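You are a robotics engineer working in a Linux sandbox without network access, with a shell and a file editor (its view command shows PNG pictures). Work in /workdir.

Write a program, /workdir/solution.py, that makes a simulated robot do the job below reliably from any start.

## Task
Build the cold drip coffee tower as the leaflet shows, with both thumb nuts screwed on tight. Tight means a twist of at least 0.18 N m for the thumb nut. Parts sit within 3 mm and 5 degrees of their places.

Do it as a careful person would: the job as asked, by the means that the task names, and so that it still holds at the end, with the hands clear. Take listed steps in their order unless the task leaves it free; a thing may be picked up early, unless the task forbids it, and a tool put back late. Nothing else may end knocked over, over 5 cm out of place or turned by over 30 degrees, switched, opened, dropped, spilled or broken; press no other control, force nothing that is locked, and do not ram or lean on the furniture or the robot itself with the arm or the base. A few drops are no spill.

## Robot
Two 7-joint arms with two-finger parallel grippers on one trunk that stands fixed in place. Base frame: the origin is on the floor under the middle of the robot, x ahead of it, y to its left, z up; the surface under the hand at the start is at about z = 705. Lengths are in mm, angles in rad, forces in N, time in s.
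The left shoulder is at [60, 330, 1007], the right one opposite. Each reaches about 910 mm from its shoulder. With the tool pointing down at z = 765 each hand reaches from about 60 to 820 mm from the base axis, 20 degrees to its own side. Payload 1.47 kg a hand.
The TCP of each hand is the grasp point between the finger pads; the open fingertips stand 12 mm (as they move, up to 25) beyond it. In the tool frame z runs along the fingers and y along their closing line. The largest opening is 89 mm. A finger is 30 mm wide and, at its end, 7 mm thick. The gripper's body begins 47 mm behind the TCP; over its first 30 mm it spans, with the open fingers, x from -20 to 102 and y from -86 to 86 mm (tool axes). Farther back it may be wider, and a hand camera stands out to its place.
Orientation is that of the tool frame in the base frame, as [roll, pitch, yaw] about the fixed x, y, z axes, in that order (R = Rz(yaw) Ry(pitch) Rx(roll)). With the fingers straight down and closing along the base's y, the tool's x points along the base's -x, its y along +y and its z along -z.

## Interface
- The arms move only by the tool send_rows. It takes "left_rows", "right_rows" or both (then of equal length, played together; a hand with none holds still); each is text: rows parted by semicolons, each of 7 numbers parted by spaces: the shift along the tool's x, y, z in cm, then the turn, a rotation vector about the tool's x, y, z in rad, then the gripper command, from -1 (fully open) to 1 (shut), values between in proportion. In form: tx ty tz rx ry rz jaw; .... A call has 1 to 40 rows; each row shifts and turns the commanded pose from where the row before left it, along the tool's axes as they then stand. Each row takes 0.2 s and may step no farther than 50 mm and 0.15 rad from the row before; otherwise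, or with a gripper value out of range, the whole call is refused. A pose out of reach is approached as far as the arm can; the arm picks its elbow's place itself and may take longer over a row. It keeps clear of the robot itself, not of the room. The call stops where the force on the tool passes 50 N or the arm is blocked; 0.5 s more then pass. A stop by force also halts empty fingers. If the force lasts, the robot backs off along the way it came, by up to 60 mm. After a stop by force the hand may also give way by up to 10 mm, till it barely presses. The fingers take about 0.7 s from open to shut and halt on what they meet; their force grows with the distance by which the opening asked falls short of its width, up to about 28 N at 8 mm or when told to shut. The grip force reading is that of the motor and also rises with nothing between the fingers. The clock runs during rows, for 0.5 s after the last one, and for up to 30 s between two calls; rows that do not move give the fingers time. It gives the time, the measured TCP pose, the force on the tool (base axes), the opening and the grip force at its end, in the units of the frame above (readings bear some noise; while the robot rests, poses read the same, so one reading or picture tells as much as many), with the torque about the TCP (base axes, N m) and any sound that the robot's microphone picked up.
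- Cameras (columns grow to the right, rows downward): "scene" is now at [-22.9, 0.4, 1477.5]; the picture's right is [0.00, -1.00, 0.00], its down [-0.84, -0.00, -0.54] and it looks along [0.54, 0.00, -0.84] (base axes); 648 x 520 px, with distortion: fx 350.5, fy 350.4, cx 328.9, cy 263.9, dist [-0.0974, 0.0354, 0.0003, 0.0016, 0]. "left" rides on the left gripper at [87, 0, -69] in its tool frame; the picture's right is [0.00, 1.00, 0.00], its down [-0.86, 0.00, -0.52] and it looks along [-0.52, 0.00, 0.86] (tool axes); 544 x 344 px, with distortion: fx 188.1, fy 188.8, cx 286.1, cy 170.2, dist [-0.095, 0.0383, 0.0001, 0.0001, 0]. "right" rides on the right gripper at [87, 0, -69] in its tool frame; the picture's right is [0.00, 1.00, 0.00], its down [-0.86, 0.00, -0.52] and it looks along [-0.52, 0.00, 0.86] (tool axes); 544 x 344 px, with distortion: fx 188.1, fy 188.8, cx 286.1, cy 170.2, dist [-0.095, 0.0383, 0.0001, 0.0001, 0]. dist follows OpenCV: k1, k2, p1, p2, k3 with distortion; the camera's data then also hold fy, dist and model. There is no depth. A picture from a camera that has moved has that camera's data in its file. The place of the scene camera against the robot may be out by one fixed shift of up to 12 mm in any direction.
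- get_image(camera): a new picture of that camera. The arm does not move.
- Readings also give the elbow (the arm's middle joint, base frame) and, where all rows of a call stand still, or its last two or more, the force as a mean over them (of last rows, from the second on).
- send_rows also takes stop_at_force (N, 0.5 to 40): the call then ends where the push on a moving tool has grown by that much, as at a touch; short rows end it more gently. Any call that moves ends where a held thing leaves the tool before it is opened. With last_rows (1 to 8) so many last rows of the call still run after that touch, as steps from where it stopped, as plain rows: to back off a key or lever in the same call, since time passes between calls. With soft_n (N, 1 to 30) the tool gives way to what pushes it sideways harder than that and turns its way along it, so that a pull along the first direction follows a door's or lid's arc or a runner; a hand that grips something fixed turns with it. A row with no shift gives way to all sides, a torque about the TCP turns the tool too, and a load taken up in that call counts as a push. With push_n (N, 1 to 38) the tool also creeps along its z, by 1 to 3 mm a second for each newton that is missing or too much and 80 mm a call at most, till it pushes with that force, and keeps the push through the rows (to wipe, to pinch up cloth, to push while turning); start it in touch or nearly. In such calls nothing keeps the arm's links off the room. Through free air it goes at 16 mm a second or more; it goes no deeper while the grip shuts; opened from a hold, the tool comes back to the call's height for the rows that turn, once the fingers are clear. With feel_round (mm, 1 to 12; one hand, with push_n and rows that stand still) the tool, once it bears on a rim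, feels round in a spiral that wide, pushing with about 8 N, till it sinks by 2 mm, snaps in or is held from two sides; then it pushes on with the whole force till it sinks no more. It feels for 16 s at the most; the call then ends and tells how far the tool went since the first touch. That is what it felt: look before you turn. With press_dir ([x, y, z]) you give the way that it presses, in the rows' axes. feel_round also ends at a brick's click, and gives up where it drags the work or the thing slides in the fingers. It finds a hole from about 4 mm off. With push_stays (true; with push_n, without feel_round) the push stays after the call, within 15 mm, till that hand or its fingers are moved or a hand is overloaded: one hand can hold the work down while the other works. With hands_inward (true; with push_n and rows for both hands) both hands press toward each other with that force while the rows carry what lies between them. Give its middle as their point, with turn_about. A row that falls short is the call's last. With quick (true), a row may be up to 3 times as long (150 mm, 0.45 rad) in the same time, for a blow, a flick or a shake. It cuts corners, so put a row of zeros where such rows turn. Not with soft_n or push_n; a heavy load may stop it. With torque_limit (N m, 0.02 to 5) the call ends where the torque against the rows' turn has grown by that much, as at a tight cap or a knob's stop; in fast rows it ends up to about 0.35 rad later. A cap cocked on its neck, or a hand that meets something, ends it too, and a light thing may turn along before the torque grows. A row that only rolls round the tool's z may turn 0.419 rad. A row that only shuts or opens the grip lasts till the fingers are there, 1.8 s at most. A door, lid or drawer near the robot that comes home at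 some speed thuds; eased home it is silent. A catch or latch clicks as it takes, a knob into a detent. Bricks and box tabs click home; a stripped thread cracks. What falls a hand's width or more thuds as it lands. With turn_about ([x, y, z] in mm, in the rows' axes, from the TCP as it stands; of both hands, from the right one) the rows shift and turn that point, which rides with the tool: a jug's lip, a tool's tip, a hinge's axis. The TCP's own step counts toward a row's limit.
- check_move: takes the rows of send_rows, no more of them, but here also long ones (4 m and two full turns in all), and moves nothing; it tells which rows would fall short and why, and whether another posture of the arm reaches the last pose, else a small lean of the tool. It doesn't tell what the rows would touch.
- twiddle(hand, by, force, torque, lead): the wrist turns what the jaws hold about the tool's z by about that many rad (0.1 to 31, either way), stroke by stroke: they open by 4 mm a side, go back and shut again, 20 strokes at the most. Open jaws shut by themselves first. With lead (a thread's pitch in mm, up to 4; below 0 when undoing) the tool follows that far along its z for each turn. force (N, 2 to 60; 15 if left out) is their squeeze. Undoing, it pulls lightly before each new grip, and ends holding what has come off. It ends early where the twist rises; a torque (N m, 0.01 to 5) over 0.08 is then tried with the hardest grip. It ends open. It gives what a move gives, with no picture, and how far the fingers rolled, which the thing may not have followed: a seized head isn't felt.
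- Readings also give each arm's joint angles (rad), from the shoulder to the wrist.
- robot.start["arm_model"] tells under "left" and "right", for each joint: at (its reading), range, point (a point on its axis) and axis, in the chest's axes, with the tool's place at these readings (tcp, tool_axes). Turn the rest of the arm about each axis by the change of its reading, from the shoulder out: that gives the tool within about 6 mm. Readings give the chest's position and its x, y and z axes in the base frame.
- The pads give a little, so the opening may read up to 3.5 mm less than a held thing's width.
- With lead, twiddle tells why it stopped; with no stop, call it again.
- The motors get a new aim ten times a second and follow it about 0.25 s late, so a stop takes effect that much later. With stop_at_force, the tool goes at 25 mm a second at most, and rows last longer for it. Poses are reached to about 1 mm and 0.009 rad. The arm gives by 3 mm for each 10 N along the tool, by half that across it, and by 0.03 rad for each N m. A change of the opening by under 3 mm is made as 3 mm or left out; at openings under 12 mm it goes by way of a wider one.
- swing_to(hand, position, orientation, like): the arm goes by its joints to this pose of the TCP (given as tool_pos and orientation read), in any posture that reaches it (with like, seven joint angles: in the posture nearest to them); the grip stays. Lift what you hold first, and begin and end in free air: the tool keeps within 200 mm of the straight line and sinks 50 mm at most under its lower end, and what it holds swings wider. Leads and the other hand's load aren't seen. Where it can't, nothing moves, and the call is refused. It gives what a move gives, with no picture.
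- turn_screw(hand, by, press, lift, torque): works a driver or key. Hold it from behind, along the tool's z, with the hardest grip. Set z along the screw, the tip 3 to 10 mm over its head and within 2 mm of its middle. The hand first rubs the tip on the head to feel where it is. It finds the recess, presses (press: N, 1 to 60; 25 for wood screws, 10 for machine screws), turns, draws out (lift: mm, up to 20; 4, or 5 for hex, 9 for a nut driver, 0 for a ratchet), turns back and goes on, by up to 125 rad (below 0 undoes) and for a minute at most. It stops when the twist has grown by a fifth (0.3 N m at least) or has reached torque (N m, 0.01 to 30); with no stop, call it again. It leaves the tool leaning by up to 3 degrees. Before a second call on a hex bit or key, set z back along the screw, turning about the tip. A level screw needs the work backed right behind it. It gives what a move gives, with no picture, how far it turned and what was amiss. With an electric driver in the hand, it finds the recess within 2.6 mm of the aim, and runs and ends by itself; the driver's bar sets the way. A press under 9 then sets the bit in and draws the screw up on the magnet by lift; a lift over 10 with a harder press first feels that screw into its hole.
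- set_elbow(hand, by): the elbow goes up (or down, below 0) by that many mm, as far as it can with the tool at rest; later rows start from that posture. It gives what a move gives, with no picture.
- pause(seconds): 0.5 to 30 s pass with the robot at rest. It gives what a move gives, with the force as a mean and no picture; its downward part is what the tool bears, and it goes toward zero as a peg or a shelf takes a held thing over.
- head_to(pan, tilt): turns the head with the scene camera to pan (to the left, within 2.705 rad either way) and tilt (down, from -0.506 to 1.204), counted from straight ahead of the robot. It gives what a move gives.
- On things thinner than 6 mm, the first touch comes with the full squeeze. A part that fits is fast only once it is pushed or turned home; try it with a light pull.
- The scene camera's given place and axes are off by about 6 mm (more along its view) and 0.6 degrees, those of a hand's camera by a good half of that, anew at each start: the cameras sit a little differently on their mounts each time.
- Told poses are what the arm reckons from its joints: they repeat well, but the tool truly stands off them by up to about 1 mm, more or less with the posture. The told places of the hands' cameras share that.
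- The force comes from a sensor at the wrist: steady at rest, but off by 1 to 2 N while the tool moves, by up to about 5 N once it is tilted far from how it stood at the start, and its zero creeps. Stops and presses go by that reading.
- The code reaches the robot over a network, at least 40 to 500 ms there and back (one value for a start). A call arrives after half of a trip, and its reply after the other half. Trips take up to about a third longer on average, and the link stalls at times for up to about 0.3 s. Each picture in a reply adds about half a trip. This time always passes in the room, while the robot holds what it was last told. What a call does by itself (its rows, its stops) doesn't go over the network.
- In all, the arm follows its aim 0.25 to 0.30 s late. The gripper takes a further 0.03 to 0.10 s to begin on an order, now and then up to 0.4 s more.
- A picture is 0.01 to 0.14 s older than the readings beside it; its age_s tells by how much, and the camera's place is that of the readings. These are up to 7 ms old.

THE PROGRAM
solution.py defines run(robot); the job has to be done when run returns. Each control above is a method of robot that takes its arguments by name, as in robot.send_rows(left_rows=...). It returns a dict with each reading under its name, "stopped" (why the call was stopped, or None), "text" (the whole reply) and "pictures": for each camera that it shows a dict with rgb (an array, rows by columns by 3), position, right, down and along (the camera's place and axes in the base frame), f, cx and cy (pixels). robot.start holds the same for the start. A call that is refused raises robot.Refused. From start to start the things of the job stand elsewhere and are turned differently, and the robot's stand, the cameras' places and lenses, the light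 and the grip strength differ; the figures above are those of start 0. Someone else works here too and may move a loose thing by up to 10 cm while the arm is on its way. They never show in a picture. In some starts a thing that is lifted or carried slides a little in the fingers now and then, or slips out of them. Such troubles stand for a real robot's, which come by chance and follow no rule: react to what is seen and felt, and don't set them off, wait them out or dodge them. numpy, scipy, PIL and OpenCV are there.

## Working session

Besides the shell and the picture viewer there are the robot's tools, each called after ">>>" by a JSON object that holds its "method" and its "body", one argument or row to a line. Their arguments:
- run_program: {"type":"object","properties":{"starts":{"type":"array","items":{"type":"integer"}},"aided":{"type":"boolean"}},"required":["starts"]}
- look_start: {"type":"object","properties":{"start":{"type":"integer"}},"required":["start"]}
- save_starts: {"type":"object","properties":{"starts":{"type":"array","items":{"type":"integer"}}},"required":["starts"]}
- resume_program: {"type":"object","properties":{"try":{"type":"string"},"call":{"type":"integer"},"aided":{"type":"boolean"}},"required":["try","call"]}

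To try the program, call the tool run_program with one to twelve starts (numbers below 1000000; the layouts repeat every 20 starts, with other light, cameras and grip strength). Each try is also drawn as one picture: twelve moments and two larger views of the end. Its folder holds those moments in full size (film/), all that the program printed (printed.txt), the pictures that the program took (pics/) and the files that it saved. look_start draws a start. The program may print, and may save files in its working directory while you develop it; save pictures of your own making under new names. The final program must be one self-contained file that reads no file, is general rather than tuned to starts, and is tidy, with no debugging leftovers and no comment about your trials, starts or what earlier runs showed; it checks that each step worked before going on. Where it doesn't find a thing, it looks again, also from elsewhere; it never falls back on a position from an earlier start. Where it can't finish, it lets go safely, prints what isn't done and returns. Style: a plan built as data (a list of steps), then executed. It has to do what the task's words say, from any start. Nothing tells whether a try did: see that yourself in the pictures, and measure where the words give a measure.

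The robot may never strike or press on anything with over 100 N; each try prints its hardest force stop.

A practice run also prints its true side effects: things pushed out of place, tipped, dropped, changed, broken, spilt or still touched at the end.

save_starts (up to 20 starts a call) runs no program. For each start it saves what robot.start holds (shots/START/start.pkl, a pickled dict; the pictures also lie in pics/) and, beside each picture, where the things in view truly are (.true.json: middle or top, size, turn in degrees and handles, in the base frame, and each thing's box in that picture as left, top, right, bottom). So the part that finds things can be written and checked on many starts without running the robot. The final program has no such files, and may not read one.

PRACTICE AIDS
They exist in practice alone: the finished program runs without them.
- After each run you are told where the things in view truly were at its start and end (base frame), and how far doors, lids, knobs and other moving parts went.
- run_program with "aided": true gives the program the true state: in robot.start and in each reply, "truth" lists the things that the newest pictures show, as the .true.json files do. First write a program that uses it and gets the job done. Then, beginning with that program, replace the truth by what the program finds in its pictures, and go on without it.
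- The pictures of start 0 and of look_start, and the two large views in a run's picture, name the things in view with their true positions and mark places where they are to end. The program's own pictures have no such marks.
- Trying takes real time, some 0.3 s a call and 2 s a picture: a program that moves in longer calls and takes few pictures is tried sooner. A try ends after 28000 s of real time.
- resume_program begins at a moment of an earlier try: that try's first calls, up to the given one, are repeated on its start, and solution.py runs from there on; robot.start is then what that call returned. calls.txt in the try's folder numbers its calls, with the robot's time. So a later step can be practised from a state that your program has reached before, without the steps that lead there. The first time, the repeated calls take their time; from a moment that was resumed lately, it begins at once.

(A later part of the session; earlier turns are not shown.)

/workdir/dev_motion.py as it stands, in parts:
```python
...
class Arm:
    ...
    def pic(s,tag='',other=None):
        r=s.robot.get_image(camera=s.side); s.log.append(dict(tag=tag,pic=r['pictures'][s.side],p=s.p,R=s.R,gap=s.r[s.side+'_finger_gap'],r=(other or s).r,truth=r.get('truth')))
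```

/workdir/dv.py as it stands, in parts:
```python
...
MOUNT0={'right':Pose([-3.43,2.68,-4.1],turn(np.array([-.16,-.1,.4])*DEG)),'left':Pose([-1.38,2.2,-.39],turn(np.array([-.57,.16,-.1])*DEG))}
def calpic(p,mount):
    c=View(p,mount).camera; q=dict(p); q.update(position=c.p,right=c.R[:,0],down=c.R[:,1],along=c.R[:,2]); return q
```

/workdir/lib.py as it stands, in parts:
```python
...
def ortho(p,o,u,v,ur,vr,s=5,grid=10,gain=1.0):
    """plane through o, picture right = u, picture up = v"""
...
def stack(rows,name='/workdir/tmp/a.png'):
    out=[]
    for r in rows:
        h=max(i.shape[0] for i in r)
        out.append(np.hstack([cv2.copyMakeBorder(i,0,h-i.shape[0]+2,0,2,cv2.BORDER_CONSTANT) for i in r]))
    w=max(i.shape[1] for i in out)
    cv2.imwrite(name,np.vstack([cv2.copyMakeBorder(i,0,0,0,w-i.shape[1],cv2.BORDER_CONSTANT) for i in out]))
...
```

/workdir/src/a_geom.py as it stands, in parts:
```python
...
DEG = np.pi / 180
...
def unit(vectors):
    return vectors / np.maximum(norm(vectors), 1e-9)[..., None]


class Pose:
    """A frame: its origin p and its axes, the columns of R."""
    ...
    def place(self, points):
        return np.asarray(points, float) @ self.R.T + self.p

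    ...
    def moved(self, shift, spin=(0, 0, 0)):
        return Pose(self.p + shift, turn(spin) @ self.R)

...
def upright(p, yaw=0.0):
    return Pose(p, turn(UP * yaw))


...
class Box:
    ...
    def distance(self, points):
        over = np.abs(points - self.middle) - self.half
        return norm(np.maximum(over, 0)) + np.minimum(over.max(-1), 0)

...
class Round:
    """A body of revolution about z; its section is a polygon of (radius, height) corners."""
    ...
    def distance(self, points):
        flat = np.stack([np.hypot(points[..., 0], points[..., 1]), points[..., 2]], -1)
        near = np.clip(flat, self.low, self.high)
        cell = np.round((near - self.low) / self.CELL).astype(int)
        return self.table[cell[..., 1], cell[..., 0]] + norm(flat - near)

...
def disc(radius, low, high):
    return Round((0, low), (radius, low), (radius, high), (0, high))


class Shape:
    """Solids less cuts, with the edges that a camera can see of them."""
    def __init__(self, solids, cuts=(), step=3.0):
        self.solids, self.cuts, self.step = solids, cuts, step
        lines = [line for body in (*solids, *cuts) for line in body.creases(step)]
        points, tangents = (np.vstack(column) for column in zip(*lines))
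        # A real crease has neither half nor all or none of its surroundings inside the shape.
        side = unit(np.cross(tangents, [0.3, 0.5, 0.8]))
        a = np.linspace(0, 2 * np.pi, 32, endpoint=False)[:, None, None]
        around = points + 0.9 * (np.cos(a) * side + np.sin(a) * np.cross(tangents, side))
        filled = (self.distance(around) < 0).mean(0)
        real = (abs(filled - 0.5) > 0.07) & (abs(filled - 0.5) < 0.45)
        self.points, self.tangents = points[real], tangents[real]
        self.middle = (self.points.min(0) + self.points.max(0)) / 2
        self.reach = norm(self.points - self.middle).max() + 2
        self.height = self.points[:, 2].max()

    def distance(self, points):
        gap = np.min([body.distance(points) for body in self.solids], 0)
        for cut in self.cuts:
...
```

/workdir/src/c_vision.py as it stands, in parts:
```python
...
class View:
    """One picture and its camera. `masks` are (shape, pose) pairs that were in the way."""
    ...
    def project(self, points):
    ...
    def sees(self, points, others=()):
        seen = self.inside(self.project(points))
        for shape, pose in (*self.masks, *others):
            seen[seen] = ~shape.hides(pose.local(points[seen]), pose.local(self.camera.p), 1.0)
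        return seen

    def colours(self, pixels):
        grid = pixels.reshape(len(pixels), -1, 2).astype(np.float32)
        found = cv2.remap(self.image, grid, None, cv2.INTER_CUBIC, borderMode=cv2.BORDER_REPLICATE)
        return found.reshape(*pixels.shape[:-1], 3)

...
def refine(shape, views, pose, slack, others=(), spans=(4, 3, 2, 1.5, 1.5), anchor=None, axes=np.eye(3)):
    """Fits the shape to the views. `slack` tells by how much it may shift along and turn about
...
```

View /workdir/tmp/a.png

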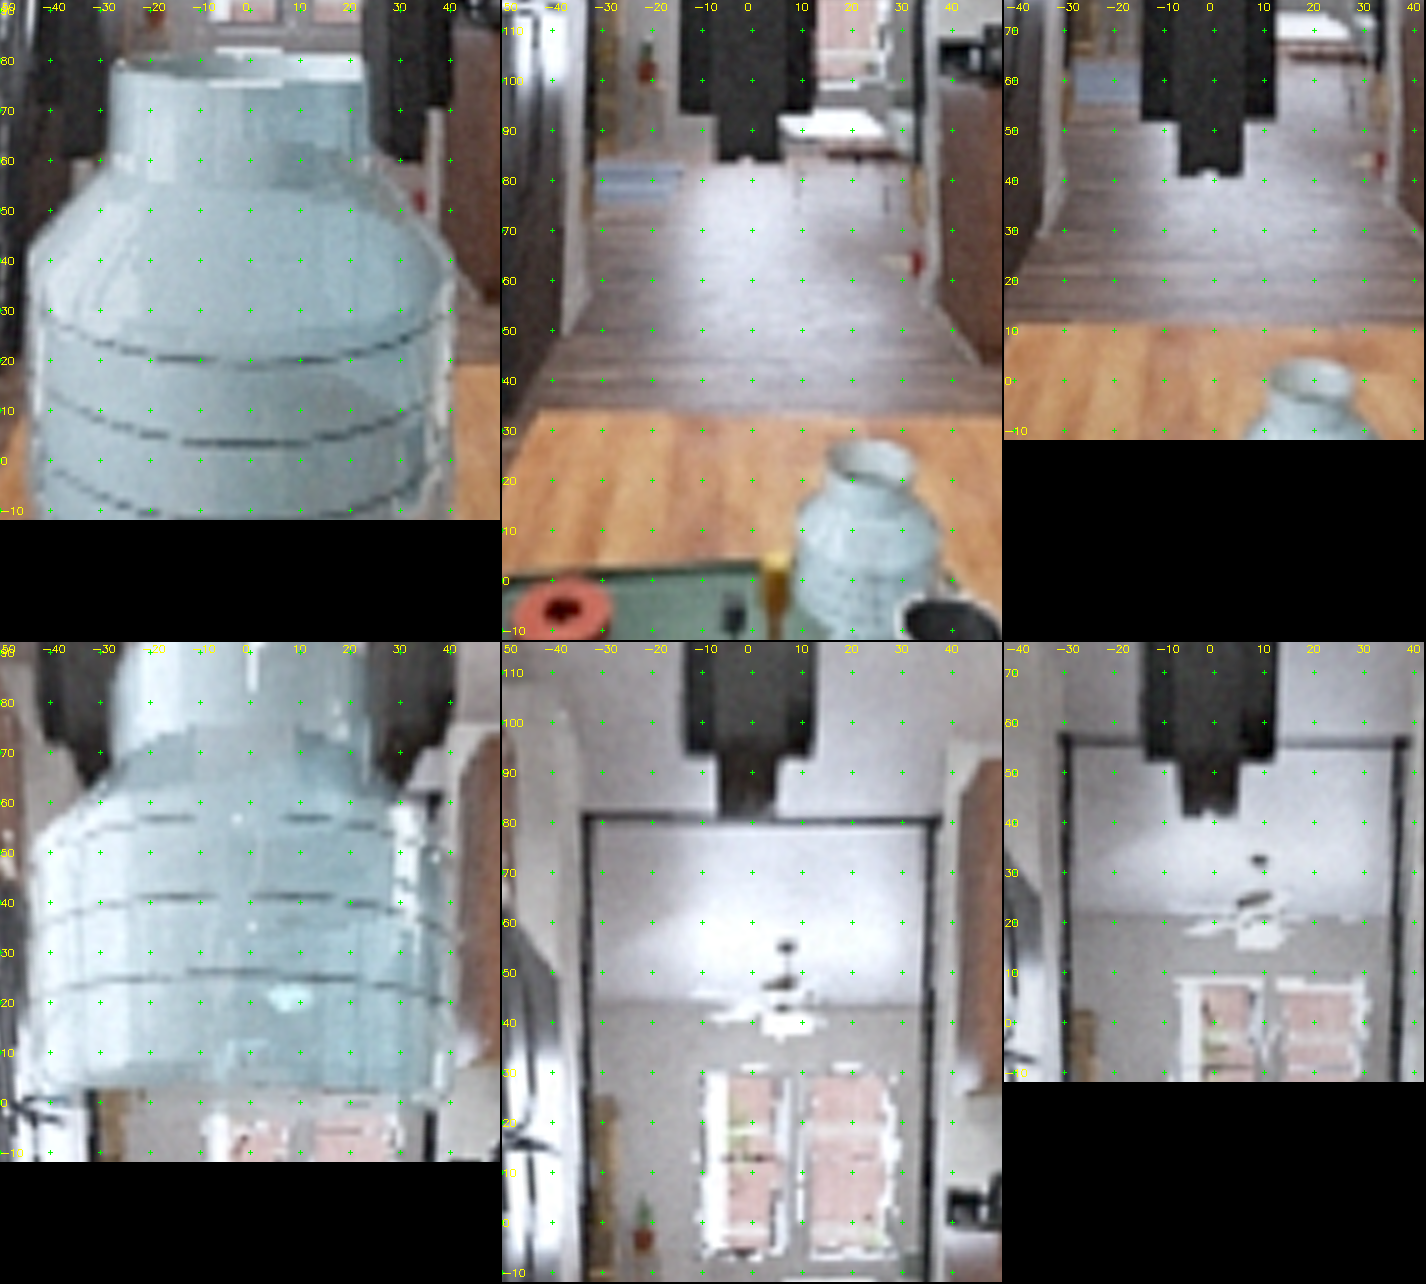

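View /workdir/tmp/b.png

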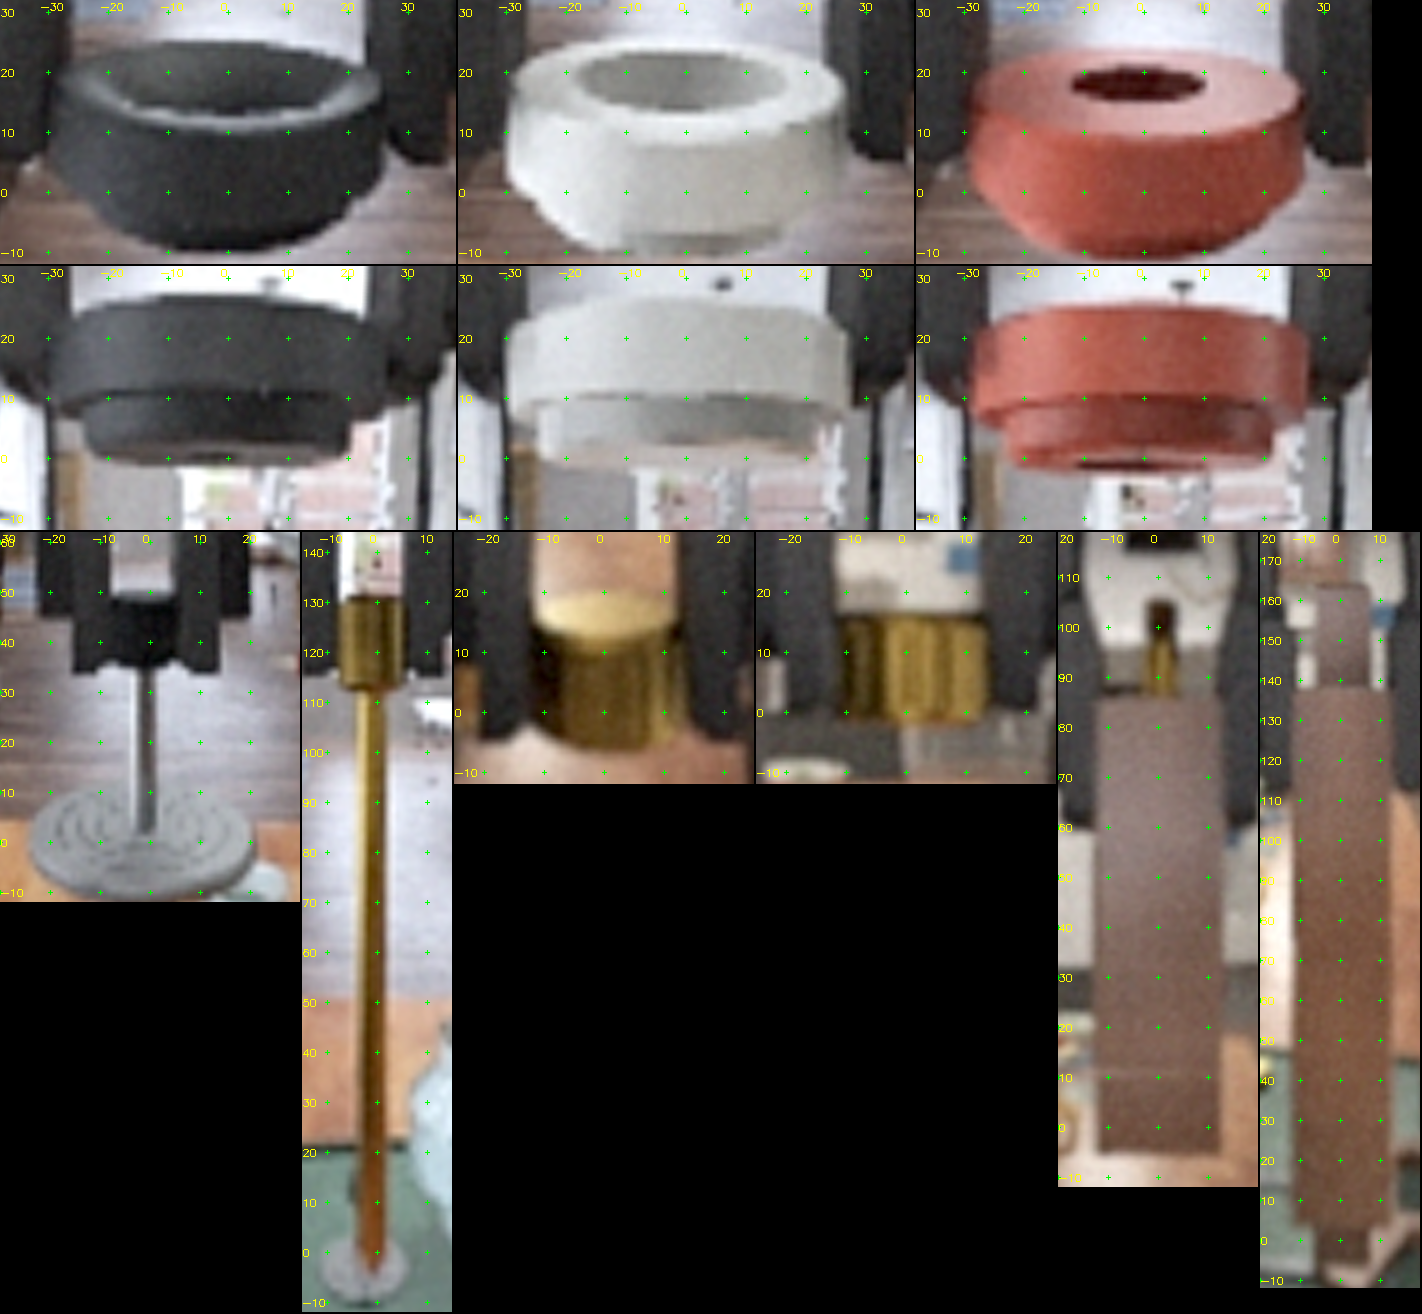

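```bash
cd /workdir; cat > src/b_parts.py <<'E'

def shelf(outer, inner, hole):
    return Shape([Box(176, 32, 0, 12), disc(outer, 0, 12)],
                 [disc(inner, 0, 12), Box(hole, hole, 0, 12, -70), Box(hole, hole, 0, 12, 70)])


def stopper(flange, plug, mouth, hole):
    return Shape([Round((hole, 0), (plug, 0), (plug, 7), (flange, 7), (flange, 20), (mouth, 20), (hole, 5))])


BASE = Shape([Box(200, 124, 0, 24)],
             [disc(42.5, 19, 24), Box(15.5, 15.5, 9, 24, -70), Box(15.5, 15.5, 9, 24, 70)])
LONG_POST = Shape([Box(24, 24, 14, 139), Box(14, 14, 0, 165)])
SHORT_POST = Shape([Box(24, 24, 0, 85), disc(3, 85, 107)])
CUP_SHELF = shelf(39, 27.5, 15.5)
FLASK_SHELF = shelf(36, 24.5, 10)
NUT = Shape([Round((0, 0), (13, 0), (13, 16.5), (11.5, 18), (0, 18))], step=2)
JUG = Shape([Round((0, 0), (41, 0), (41, 44), (26, 62), (26, 80), (23, 80), (23, 60), (0, 60))])
FLASK = Shape([Round((0, 0), (22, 0), (22, 16), (41, 36), (41, 68), (26, 86), (26, 104), (23, 104), (23, 84), (0, 84))])
CUP = Shape([Round((0, 0), (26, 0), (26, 24), (31, 24), (31, 28), (27, 28), (27, 64), (24.5, 64), (24.5, 4), (0, 4))])
FUNNEL = stopper(27, 22, 20, 2.5)
CUP_LID = stopper(27.5, 23.5, 17.5, 2.5)
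FLASK_LID = stopper(27, 22, 11, 11)
SIEVE = Shape([Round((0, 0), (22.5, 0), (22.5, 3), (2, 3), (2, 34), (7, 34), (7, 50), (0, 50))], step=2)
NEEDLE = Shape([Round((0, 0), (3, 4), (3, 114), (7, 114), (7, 132), (0, 132))], step=2)


def finger_reach(gap):
    """How far the fingertips stand beyond the TCP."""
    return 25 - 13 * (max(gap - 22, 0) / 67) ** 2


def hand_shape(gap):
    reach = finger_reach(gap)
    fingers = [Box(32, 15, -50, reach + 1, 0, side * (gap / 2 + 6)) for side in (-1, 1)]
    links = [Box(26, 50, -90, reach - 36, 0, side * (gap / 2 + 22)) for side in (-1, 1)]
    return Shape([Box(56, 108, -160, -45, 8), *fingers, *links], step=30)

E
cat > tmp/t4.py <<'E'
from dv import *
L,R=pickle.load(open('runs/007_start0/log.pkl','rb'))
g=lambda t:[x for x in L if x['tag']==t][0]
a=[cv2.resize(g(t)['pic']['rgb'][:,:,::-1],None,fx=.8,fy=.8) for t in ('drip jug above','water flask above','water flask open')]
r=[]
for i,c,n in ((28,[484,446,709],FLASK),(30,[484,446,709],FLASK),(32,[484,446,709],FLASK),(35,[496,344,709],CUP),(9,[496,344,709],CUP)):
    p=calpic(lib.pic('004',i),MOUNT0['left']); d=np.array(c)-p['position']; u=unit(np.cross(d,UP))
    im=ortho(p,c,u,UP,(-50,50),(-15,115),4,gain=1.3,grid=10)
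    r.append(im)
stack([a,r[:3],r[3:]])
E
python3 tmp/t4.py
```

```text
(no output)
```

View /workdir/tmp/a.png

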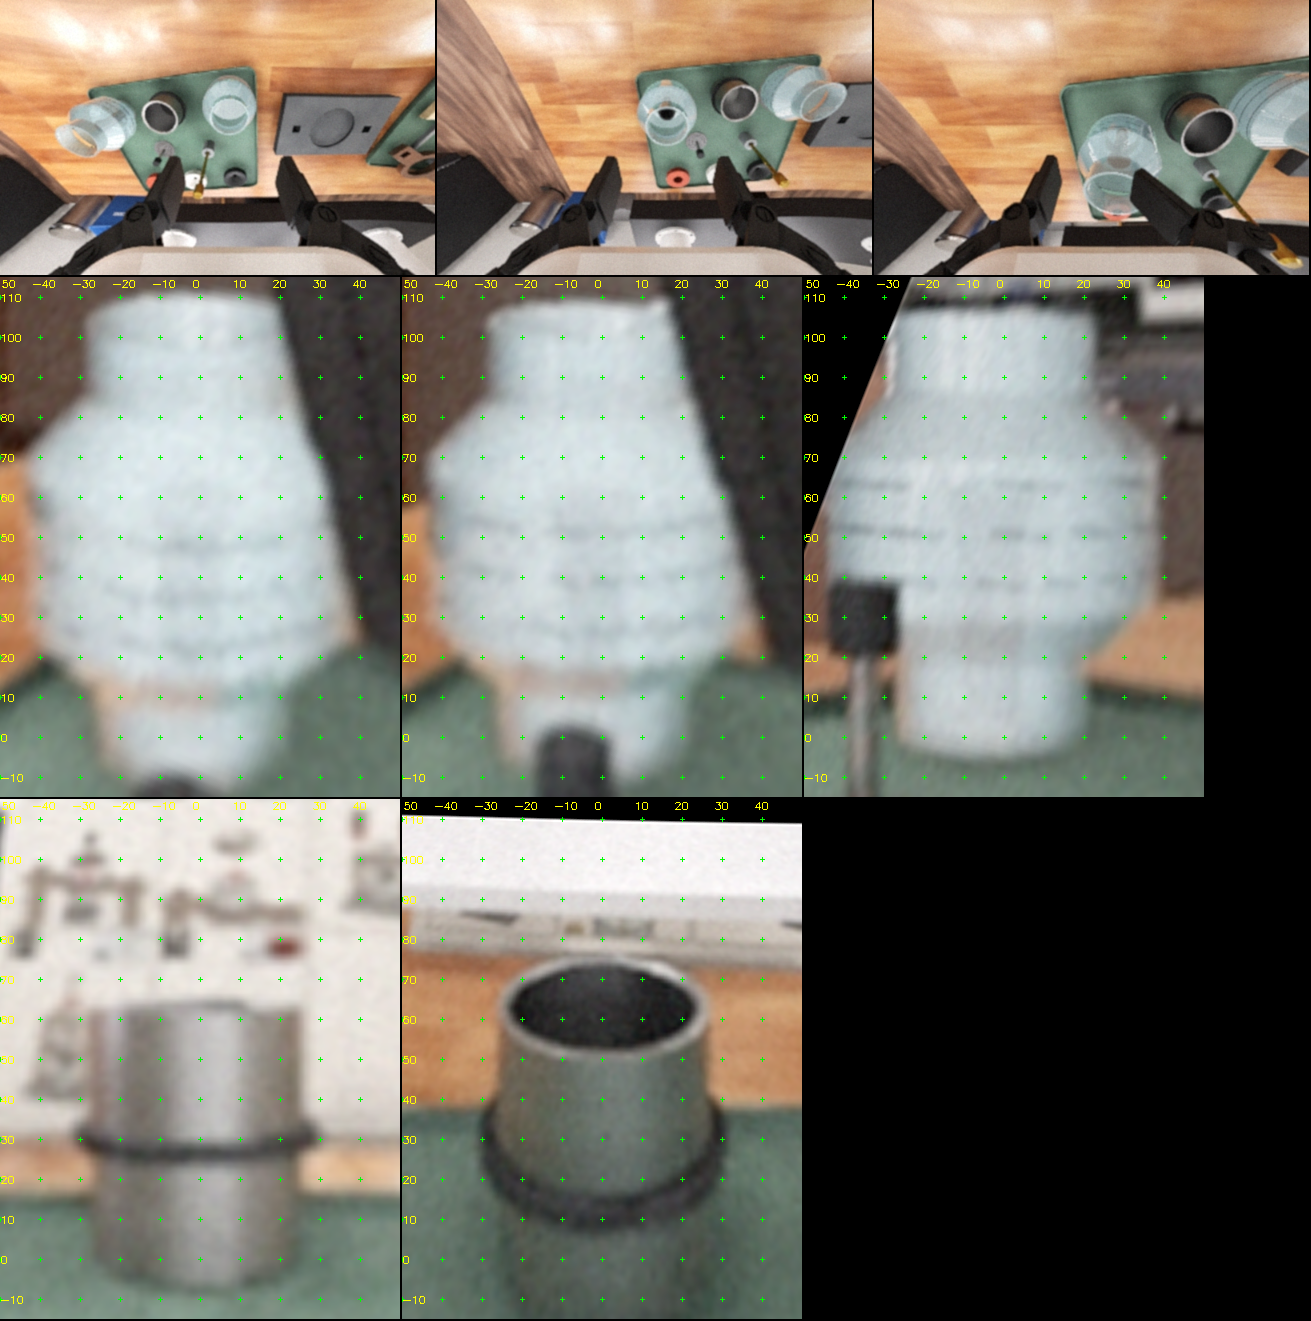

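```bash
cd /workdir; python3 - <<'E'
s=open('src/b_parts.py').read()
s=s.replace("Round((0, 0), (22, 0), (22, 16), (41, 36),","Round((0, 0), (23.5, 0), (23.5, 20), (41, 36),")
s=s.replace("Round((0, 0), (26, 0), (26, 24), (31, 24), (31, 28), (27, 28), (27, 64), (24.5, 64), (24.5, 4), (0, 4))","Round((0, 0), (26.5, 0), (26.5, 28), (31, 28), (31, 32), (26.5, 32), (26.5, 64), (24.5, 64), (24.5, 3), (0, 3))")
open('src/b_parts.py','w').write(s)
s=open('src/a_geom.py').read()
s=s.replace("""        self.height = self.points[:, 2].max()
""","""        self.height = self.points[:, 2].max()
        cloud = np.random.default_rng(0).uniform(self.points.min(0), self.points.max(0), (4000, 3))
        self.core = cloud[self.distance(cloud) < -0.7][:60]
""")
open('src/a_geom.py','w').write(s)
E
cat >> dv.py <<'E'
SH={'tower base':BASE,'long post':LONG_POST,'short post':SHORT_POST,'drip jug':JUG,'jug funnel':FUNNEL,'cup shelf':CUP_SHELF,'grounds cup':CUP,'sieve disc':SIEVE,'cup lid':CUP_LID,'flask shelf':FLASK_SHELF,'water flask':FLASK,'valve needle':NEEDLE,'flask lid':FLASK_LID,'thumb nut':NUT}
def truepose(t): return upright(np.array(t['centre'])-[0,0,t['size'][2]/2],t['yaw']*DEG)
def toolpose(r,h): return Pose(r[h+'_tool_pos'],Rotation.from_euler('xyz',r[h+'_orientation']).as_matrix())
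E
cat > tmp/t5.py <<'E'
from dv import *
C={};B=[]
H=hand_shape(89)
for i in range(20):
    s=pickle.load(open(f'shots/{i}/start.pkl','rb'))
    T=json.load(open(f'shots/{i}/pics/000_scene.true.json'))['things']
    for cam in ('scene','left','right'):
        v=View(s['pictures'][cam],masks=[(H,toolpose(s,h)) for h in ('left','right')])
        f=refine(BASE,[v],truepose(T[0]),[10,10,10,.02,.02,.03],spans=(8,6,4,3,2,1.5))
        pts=f.pose.place(BASE.core*[.9,.9,0]+[0,0,24]); pts=pts[v.sees(pts)]
        if len(pts)<10: continue
        ref=np.median(v.colours(v.project(pts)[None])[0],0); B.append(ref)
        for t in T:
            P=truepose(t); sh=SH[t['name']]
            if cam=='scene': P=P.moved(f.pose.p-truepose(T[0]).p)
            g=refine(sh,[v],P,[5,5,3,.01,.01,.02] if t['tilt']<3 else [5,5,5,.2,.2,.05],spans=(4,3,2,1.5))
            if g.score<0.45: continue
            pts=g.pose.place(sh.core); pts=pts[v.sees(pts)]
            if len(pts)<10: continue
            c=np.log((v.colours(v.project(pts)[None])[0].clip(0)+10)/(ref+10))
            C.setdefault(t['name'],[]).append(np.stack([c[:,0]-c[:,1],c[:,2]-c[:,1],c[:,1]],1))
        for n,pts in (('table',truepose(T[0]).place(np.random.uniform([-100,75,0],[100,160,0],(60,3)))),('tray',truepose([t for t in T if t['name']=='sieve disc'][0]).place(np.random.uniform([-50,-50,0],[-30,20,0],(60,3))))):
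            pts=pts[v.sees(pts)]
            if len(pts)<10: continue
            c=np.log((v.colours(v.project(pts)[None])[0].clip(0)+10)/(ref+10)); C.setdefault(n,[]).append(np.stack([c[:,0]-c[:,1],c[:,2]-c[:,1],c[:,1]],1))
B=np.array(B); print(np.percentile(B,[0,50,100],axis=0))
for n,c in C.items():
    a=np.vstack(c); m=np.array([np.median(x,0) for x in c])
    print(f'{n:13s}',len(c),'pix',*np.percentile(a,[10,50,90],axis=0).T,' | med',*np.percentile(m,[0,100],axis=0).T)
E
python3 tmp/t5.py
```

```text
[[ 58.78  57.15  58.13]
 [ 82.35  84.81  87.03]
 [112.07 120.77 127.17]]
tower base    55 pix [-0.01  0.    0.03] [-0.02 -0.    0.01] [-0.19 -0.    0.06]  | med [-0.01  0.02] [-0.02  0.02] [-0.03  0.03]
long post     95 pix [0.27 0.36 0.44] [-0.36 -0.3  -0.21] [-0.54 -0.3  -0.15]  | med [0.31 0.43] [-0.33 -0.21] [-0.8  -0.17]
short post    71 pix [0.21 0.32 0.4 ] [-0.36 -0.29 -0.24] [-0.8  -0.55 -0.36]  | med [0.03 0.4 ] [-0.32 -0.  ] [-1.   -0.35]
drip jug      53 pix [-0.12 -0.08 -0.04] [-0.04 -0.    0.01] [0.39 0.71 0.92]  | med [-0.11 -0.04] [-0.04  0.02] [0.2  0.96]
jug funnel    24 pix [-0.06 -0.01  0.02] [-0.05 -0.01  0.02] [-0.85 -0.55 -0.4 ]  | med [-0.02  0.01] [-0.02  0.01] [-0.62 -0.44]
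cup shelf     36 pix [0.21 0.29 0.34] [-0.24 -0.2  -0.15] [-0.28 -0.06  0.1 ]  | med [0.1  0.33] [-0.23 -0.08] [-0.22  0.55]
grounds cup   45 pix [-0.17 -0.05  0.11] [-0.19 -0.08 -0.02] [-0.82 -0.41  0.05]  | med [-0.14  0.02] [-0.12 -0.03] [-0.54 -0.23]
sieve disc    46 pix [-0.11 -0.01  0.02] [-0.08 -0.03 -0.01] [-0.65  0.03  0.35]  | med [-0.05  0.02] [-0.06 -0.01] [-0.31  0.33]
cup lid       47 pix [0.   0.02 0.03] [-0.06 -0.04 -0.03] [0.71 0.91 1.05]  | med [-0.    0.04] [-0.07 -0.02] [0.74 1.11]
flask shelf   48 pix [0.08 0.12 0.14] [-0.27 -0.23 -0.19] [0.48 0.77 0.85]  | med [-0.    0.16] [-0.28 -0.06] [0.7  0.95]
water flask   37 pix [-0.12 -0.09 -0.03] [-0.04 -0.    0.01] [0.35 0.71 0.9 ]  | med [-0.1  -0.05] [-0.04  0.02] [0.05 0.92]
valve needle  47 pix [-0.05  0.13  0.32] [-0.86 -0.5  -0.1 ] [-0.45 -0.14  0.42]  | med [-0.01  0.33] [-0.66 -0.3 ] [-0.36  0.3 ]
flask lid     39 pix [0.58 0.68 0.8 ] [-0.25 -0.2  -0.16] [-0.46  0.08  0.22]  | med [0.54 0.85] [-0.26 -0.15] [-0.77  0.29]
thumb nut     37 pix [0.05 0.2  0.29] [-0.89 -0.71 -0.54] [-0.69  0.19  0.77]  | med [-0.01  0.27] [-0.84 -0.13] [-0.26  0.91]
table         60 pix [0.33 0.41 0.5 ] [-0.47 -0.42 -0.31] [-0.09  0.24  0.41]  | med [0.21 0.49] [-0.47 -0.24] [-0.06  0.63]
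tray          56 pix [-0.21 -0.18 -0.13] [-0.15 -0.13 -0.11] [0.15 0.29 0.38]  | med [-0.21 -0.1 ] [-0.15 -0.1 ] [0.18 0.44]
```

```bash
cd /workdir; ls; ls src tmp runs; cat src/a_geom.py src/b_parts.py
```

```text
dev_motion.py
dv.py
lib.py
mont.py
pics
runs
shots
solution.py
src
start0
tmp
runs:
002_start17
003_start0
004_start0
005_start0
006_start0
007_start0

src:
a_geom.py
b_parts.py
c_vision.py

tmp:
a.png
b.png
m0.png
m1.png
m2.png
mount0.pkl
t1.py
t2.py
t3.py
t4.py
t5.py
"""Builds the cold drip coffee tower of the leaflet.

Every part has a shape model. The hand cameras are calibrated on the tower's base; after that a
part is found by fitting its model's edges to pictures: where it lies, how it sits in the fingers
and where it has been put. PLAN lists the leaflet's steps; run() works through them.
Lengths are in mm, angles in rad, forces in N.
"""
from dataclasses import dataclass, field

import cv2
import numpy as np
from scipy.spatial.transform import Rotation

UP = np.array([0.0, 0.0, 1.0])
DEG = np.pi / 180


class Trouble(Exception):
    """A step cannot be finished."""


# ---------------------------------------------------------------- poses

def turn(vector):
    return Rotation.from_rotvec(np.array(vector, float)).as_matrix()


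def turn_of(matrix):
    return Rotation.from_matrix(matrix).as_rotvec()


def wrap(angle, period=2 * np.pi):
    return (angle + period / 2) % period - period / 2


def norm(vectors):
    return np.linalg.norm(vectors, axis=-1)


def unit(vectors):
    return vectors / np.maximum(norm(vectors), 1e-9)[..., None]


class Pose:
    """A frame: its origin p and its axes, the columns of R."""

    def __init__(self, p=(0, 0, 0), R=np.eye(3)):
        self.p, self.R = np.array(p, float), np.array(R, float)

    def __matmul__(self, other):
        return Pose(self.place(other.p), self.R @ other.R)

    def place(self, points):
        return np.asarray(points, float) @ self.R.T + self.p

    def local(self, points):
        return (np.asarray(points, float) - self.p) @ self.R

    def inverse(self):
        return Pose(-self.p @ self.R, self.R.T)

    def moved(self, shift, spin=(0, 0, 0)):
        return Pose(self.p + shift, turn(spin) @ self.R)

    @property
    def yaw(self):
        return np.arctan2(self.R[1, 0], self.R[0, 0])

    @property
    def tilt(self):
        return np.arccos(min(1.0, abs(self.R[2, 2])))


def upright(p, yaw=0.0):
    return Pose(p, turn(UP * yaw))


# ---------------------------------------------------------------- shapes

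class Box:
    """A block of the given width and depth about (x, y), between two heights."""

    def __init__(self, width, depth, low, high, x=0.0, y=0.0):
        self.middle = np.array([x, y, (low + high) / 2])
        self.half = np.array([width, depth, high - low]) / 2

    def distance(self, points):
        over = np.abs(points - self.middle) - self.half
        return norm(np.maximum(over, 0)) + np.minimum(over.max(-1), 0)

    def creases(self, step):
        for axis in range(3):
            count = max(5, int(2 * self.half[axis] / step))
            along = np.linspace(-1, 1, count) * max(self.half[axis] - 1.5, 0.5 * self.half[axis])
            tangent = np.eye(3)[axis]
            for a, b in ((1, 1), (1, -1), (-1, 1), (-1, -1)):
                corner = self.middle + np.roll([0, a, b], axis) * self.half
                yield corner + along[:, None] * tangent, np.tile(tangent, (count, 1))

    def outlines(self, eye, step):
        return ()


class Round:
    """A body of revolution about z; its section is a polygon of (radius, height) corners."""
    CELL, RIM = 0.25, 4.0

    def __init__(self, *section):
        self.section = np.array(section, float)
        self.low = np.array([0, self.section[:, 1].min()]) - self.RIM
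        self.high = self.section.max(0) + self.RIM
        corners = np.where(self.section[:, :1] > 0, self.section, self.section - [self.RIM, 0])
        solid = np.zeros(np.ceil((self.high - self.low) / self.CELL).astype(int)[::-1] + 1, np.uint8)
        cv2.fillPoly(solid, [np.round((corners - self.low) / self.CELL).astype(np.int32)], 1)
        outside, inside = (cv2.distanceTransform(m, cv2.DIST_L2, 5) for m in (1 - solid, solid))
        self.table = (outside - np.maximum(inside - 1, 0)) * self.CELL

    def distance(self, points):
        flat = np.stack([np.hypot(points[..., 0], points[..., 1]), points[..., 2]], -1)
        near = np.clip(flat, self.low, self.high)
        cell = np.round((near - self.low) / self.CELL).astype(int)
        return self.table[cell[..., 1], cell[..., 0]] + norm(flat - near)

    def creases(self, step):
        for radius, height in self.section[self.section[:, 0] > 0]:
            a = np.linspace(0, 2 * np.pi, max(16, int(2 * np.pi * radius / step)), endpoint=False)
            yield (np.stack([radius * np.cos(a), radius * np.sin(a), 0 * a + height], 1),
                   np.stack([-np.sin(a), np.cos(a), 0 * a], 1))

    def outlines(self, eye, step):
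        """The lines along which the eye's rays graze the walls."""
        away, facing = max(np.hypot(eye[0], eye[1]), 1e-6), np.arctan2(eye[1], eye[0])
        for (r0, z0), (r1, z1) in zip(self.section, np.roll(self.section, -1, 0)):
            if z1 - z0 < 2 or max(r0, r1) == 0:
                continue
            cosine = (r0 + (r1 - r0) * (eye[2] - z0) / (z1 - z0)) / away
            if abs(cosine) >= 1:
                continue
            count = max(3, int(np.hypot(r1 - r0, z1 - z0) / step * 1.5))
            share = (np.arange(count)[:, None] + 0.5) / count
            for a in facing + np.arccos(cosine) * np.array([-1, 1]):
                start, end = (np.array([r * np.cos(a), r * np.sin(a), z]) for r, z in ((r0, z0), (r1, z1)))
                yield start + share * (end - start), np.tile(unit(end - start), (count, 1))


def disc(radius, low, high):
    return Round((0, low), (radius, low), (radius, high), (0, high))


class Shape:
    """Solids less cuts, with the edges that a camera can see of them."""

    def __init__(self, solids, cuts=(), step=3.0):
        self.solids, self.cuts, self.step = solids, cuts, step
        lines = [line for body in (*solids, *cuts) for line in body.creases(step)]
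        points, tangents = (np.vstack(column) for column in zip(*lines))
        # A real crease has neither half nor all or none of its surroundings inside the shape.
        side = unit(np.cross(tangents, [0.3, 0.5, 0.8]))
        a = np.linspace(0, 2 * np.pi, 32, endpoint=False)[:, None, None]
        around = points + 0.9 * (np.cos(a) * side + np.sin(a) * np.cross(tangents, side))
        filled = (self.distance(around) < 0).mean(0)
        real = (abs(filled - 0.5) > 0.07) & (abs(filled - 0.5) < 0.45)
        self.points, self.tangents = points[real], tangents[real]
        self.middle = (self.points.min(0) + self.points.max(0)) / 2
        self.reach = norm(self.points - self.middle).max() + 2
        self.height = self.points[:, 2].max()
        cloud = np.random.default_rng(0).uniform(self.points.min(0), self.points.max(0), (4000, 3))
        self.core = cloud[self.distance(cloud) < -0.7][:60]

    def distance(self, points):
        gap = np.min([body.distance(points) for body in self.solids], 0)
        for cut in self.cuts:
            gap = np.maximum(gap, 0.02 - cut.distance(points))
        return gap

    def hides(self, points, eye, margin=-0.35):
        """Which of the points are out of the eye's sight behind this shape."""
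        ways, lengths = unit(eye - points), norm(eye - points)
        along = ((self.middle - points) * ways).sum(1)
        spare = self.reach ** 2 - norm(self.middle - points) ** 2 + along ** 2
        hidden = np.zeros(len(points), bool)
        live = np.flatnonzero(spare > 0)
        half = np.sqrt(spare[live])
        at, end = np.maximum(along[live] - half, 1.0), np.minimum(along[live] + half, lengths[live])
        while len(live):
            gap = self.distance(points[live] + at[:, None] * ways[live])
            hidden[live] = (gap < margin) & (at < end)
            at = at + np.maximum(gap, 1.2)
            going = ~hidden[live] & (at < end)
            live, at, end = live[going], at[going], end[going]
        return hidden

    def edges(self, eye):
        """Points and tangents of the creases and outlines that show from the eye."""
        lines = [(self.points, self.tangents)]
        lines += [line for body in self.solids for line in body.outlines(eye, self.step)]
        points, tangents = (np.vstack(column) for column in zip(*lines))
        shown = ~self.hides(points, eye) & (self.distance(points) < 0.5)
        return points[shown], tangents[shown]


def shelf(outer, inner, hole):
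    return Shape([Box(176, 32, 0, 12), disc(outer, 0, 12)],
                 [disc(inner, 0, 12), Box(hole, hole, 0, 12, -70), Box(hole, hole, 0, 12, 70)])


def stopper(flange, plug, mouth, hole):
    return Shape([Round((hole, 0), (plug, 0), (plug, 7), (flange, 7), (flange, 20), (mouth, 20), (hole, 5))])


BASE = Shape([Box(200, 124, 0, 24)],
             [disc(42.5, 19, 24), Box(15.5, 15.5, 9, 24, -70), Box(15.5, 15.5, 9, 24, 70)])
LONG_POST = Shape([Box(24, 24, 14, 139), Box(14, 14, 0, 165)])
SHORT_POST = Shape([Box(24, 24, 0, 85), disc(3, 85, 107)])
CUP_SHELF = shelf(39, 27.5, 15.5)
FLASK_SHELF = shelf(36, 24.5, 10)
NUT = Shape([Round((0, 0), (13, 0), (13, 16.5), (11.5, 18), (0, 18))], step=2)
JUG = Shape([Round((0, 0), (41, 0), (41, 44), (26, 62), (26, 80), (23, 80), (23, 60), (0, 60))])
FLASK = Shape([Round((0, 0), (23.5, 0), (23.5, 20), (41, 36), (41, 68), (26, 86), (26, 104), (23, 104), (23, 84), (0, 84))])
CUP = Shape([Round((0, 0), (26.5, 0), (26.5, 28), (31, 28), (31, 32), (26.5, 32), (26.5, 64), (24.5, 64), (24.5, 3), (0, 3))])
FUNNEL = stopper(27, 22, 20, 2.5)
CUP_LID = stopper(27.5, 23.5, 17.5, 2.5)
FLASK_LID = stopper(27, 22, 11, 11)
SIEVE = Shape([Round((0, 0), (22.5, 0), (22.5, 3), (2, 3), (2, 34), (7, 34), (7, 50), (0, 50))], step=2)
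NEEDLE = Shape([Round((0, 0), (3, 4), (3, 114), (7, 114), (7, 132), (0, 132))], step=2)


def finger_reach(gap):
    """How far the fingertips stand beyond the TCP."""
    return 25 - 13 * (max(gap - 22, 0) / 67) ** 2


def hand_shape(gap):
    reach = finger_reach(gap)
    fingers = [Box(32, 15, -50, reach + 1, 0, side * (gap / 2 + 6)) for side in (-1, 1)]
    links = [Box(26, 50, -90, reach - 36, 0, side * (gap / 2 + 22)) for side in (-1, 1)]
    return Shape([Box(56, 108, -160, -45, 8), *fingers, *links], step=30)
```

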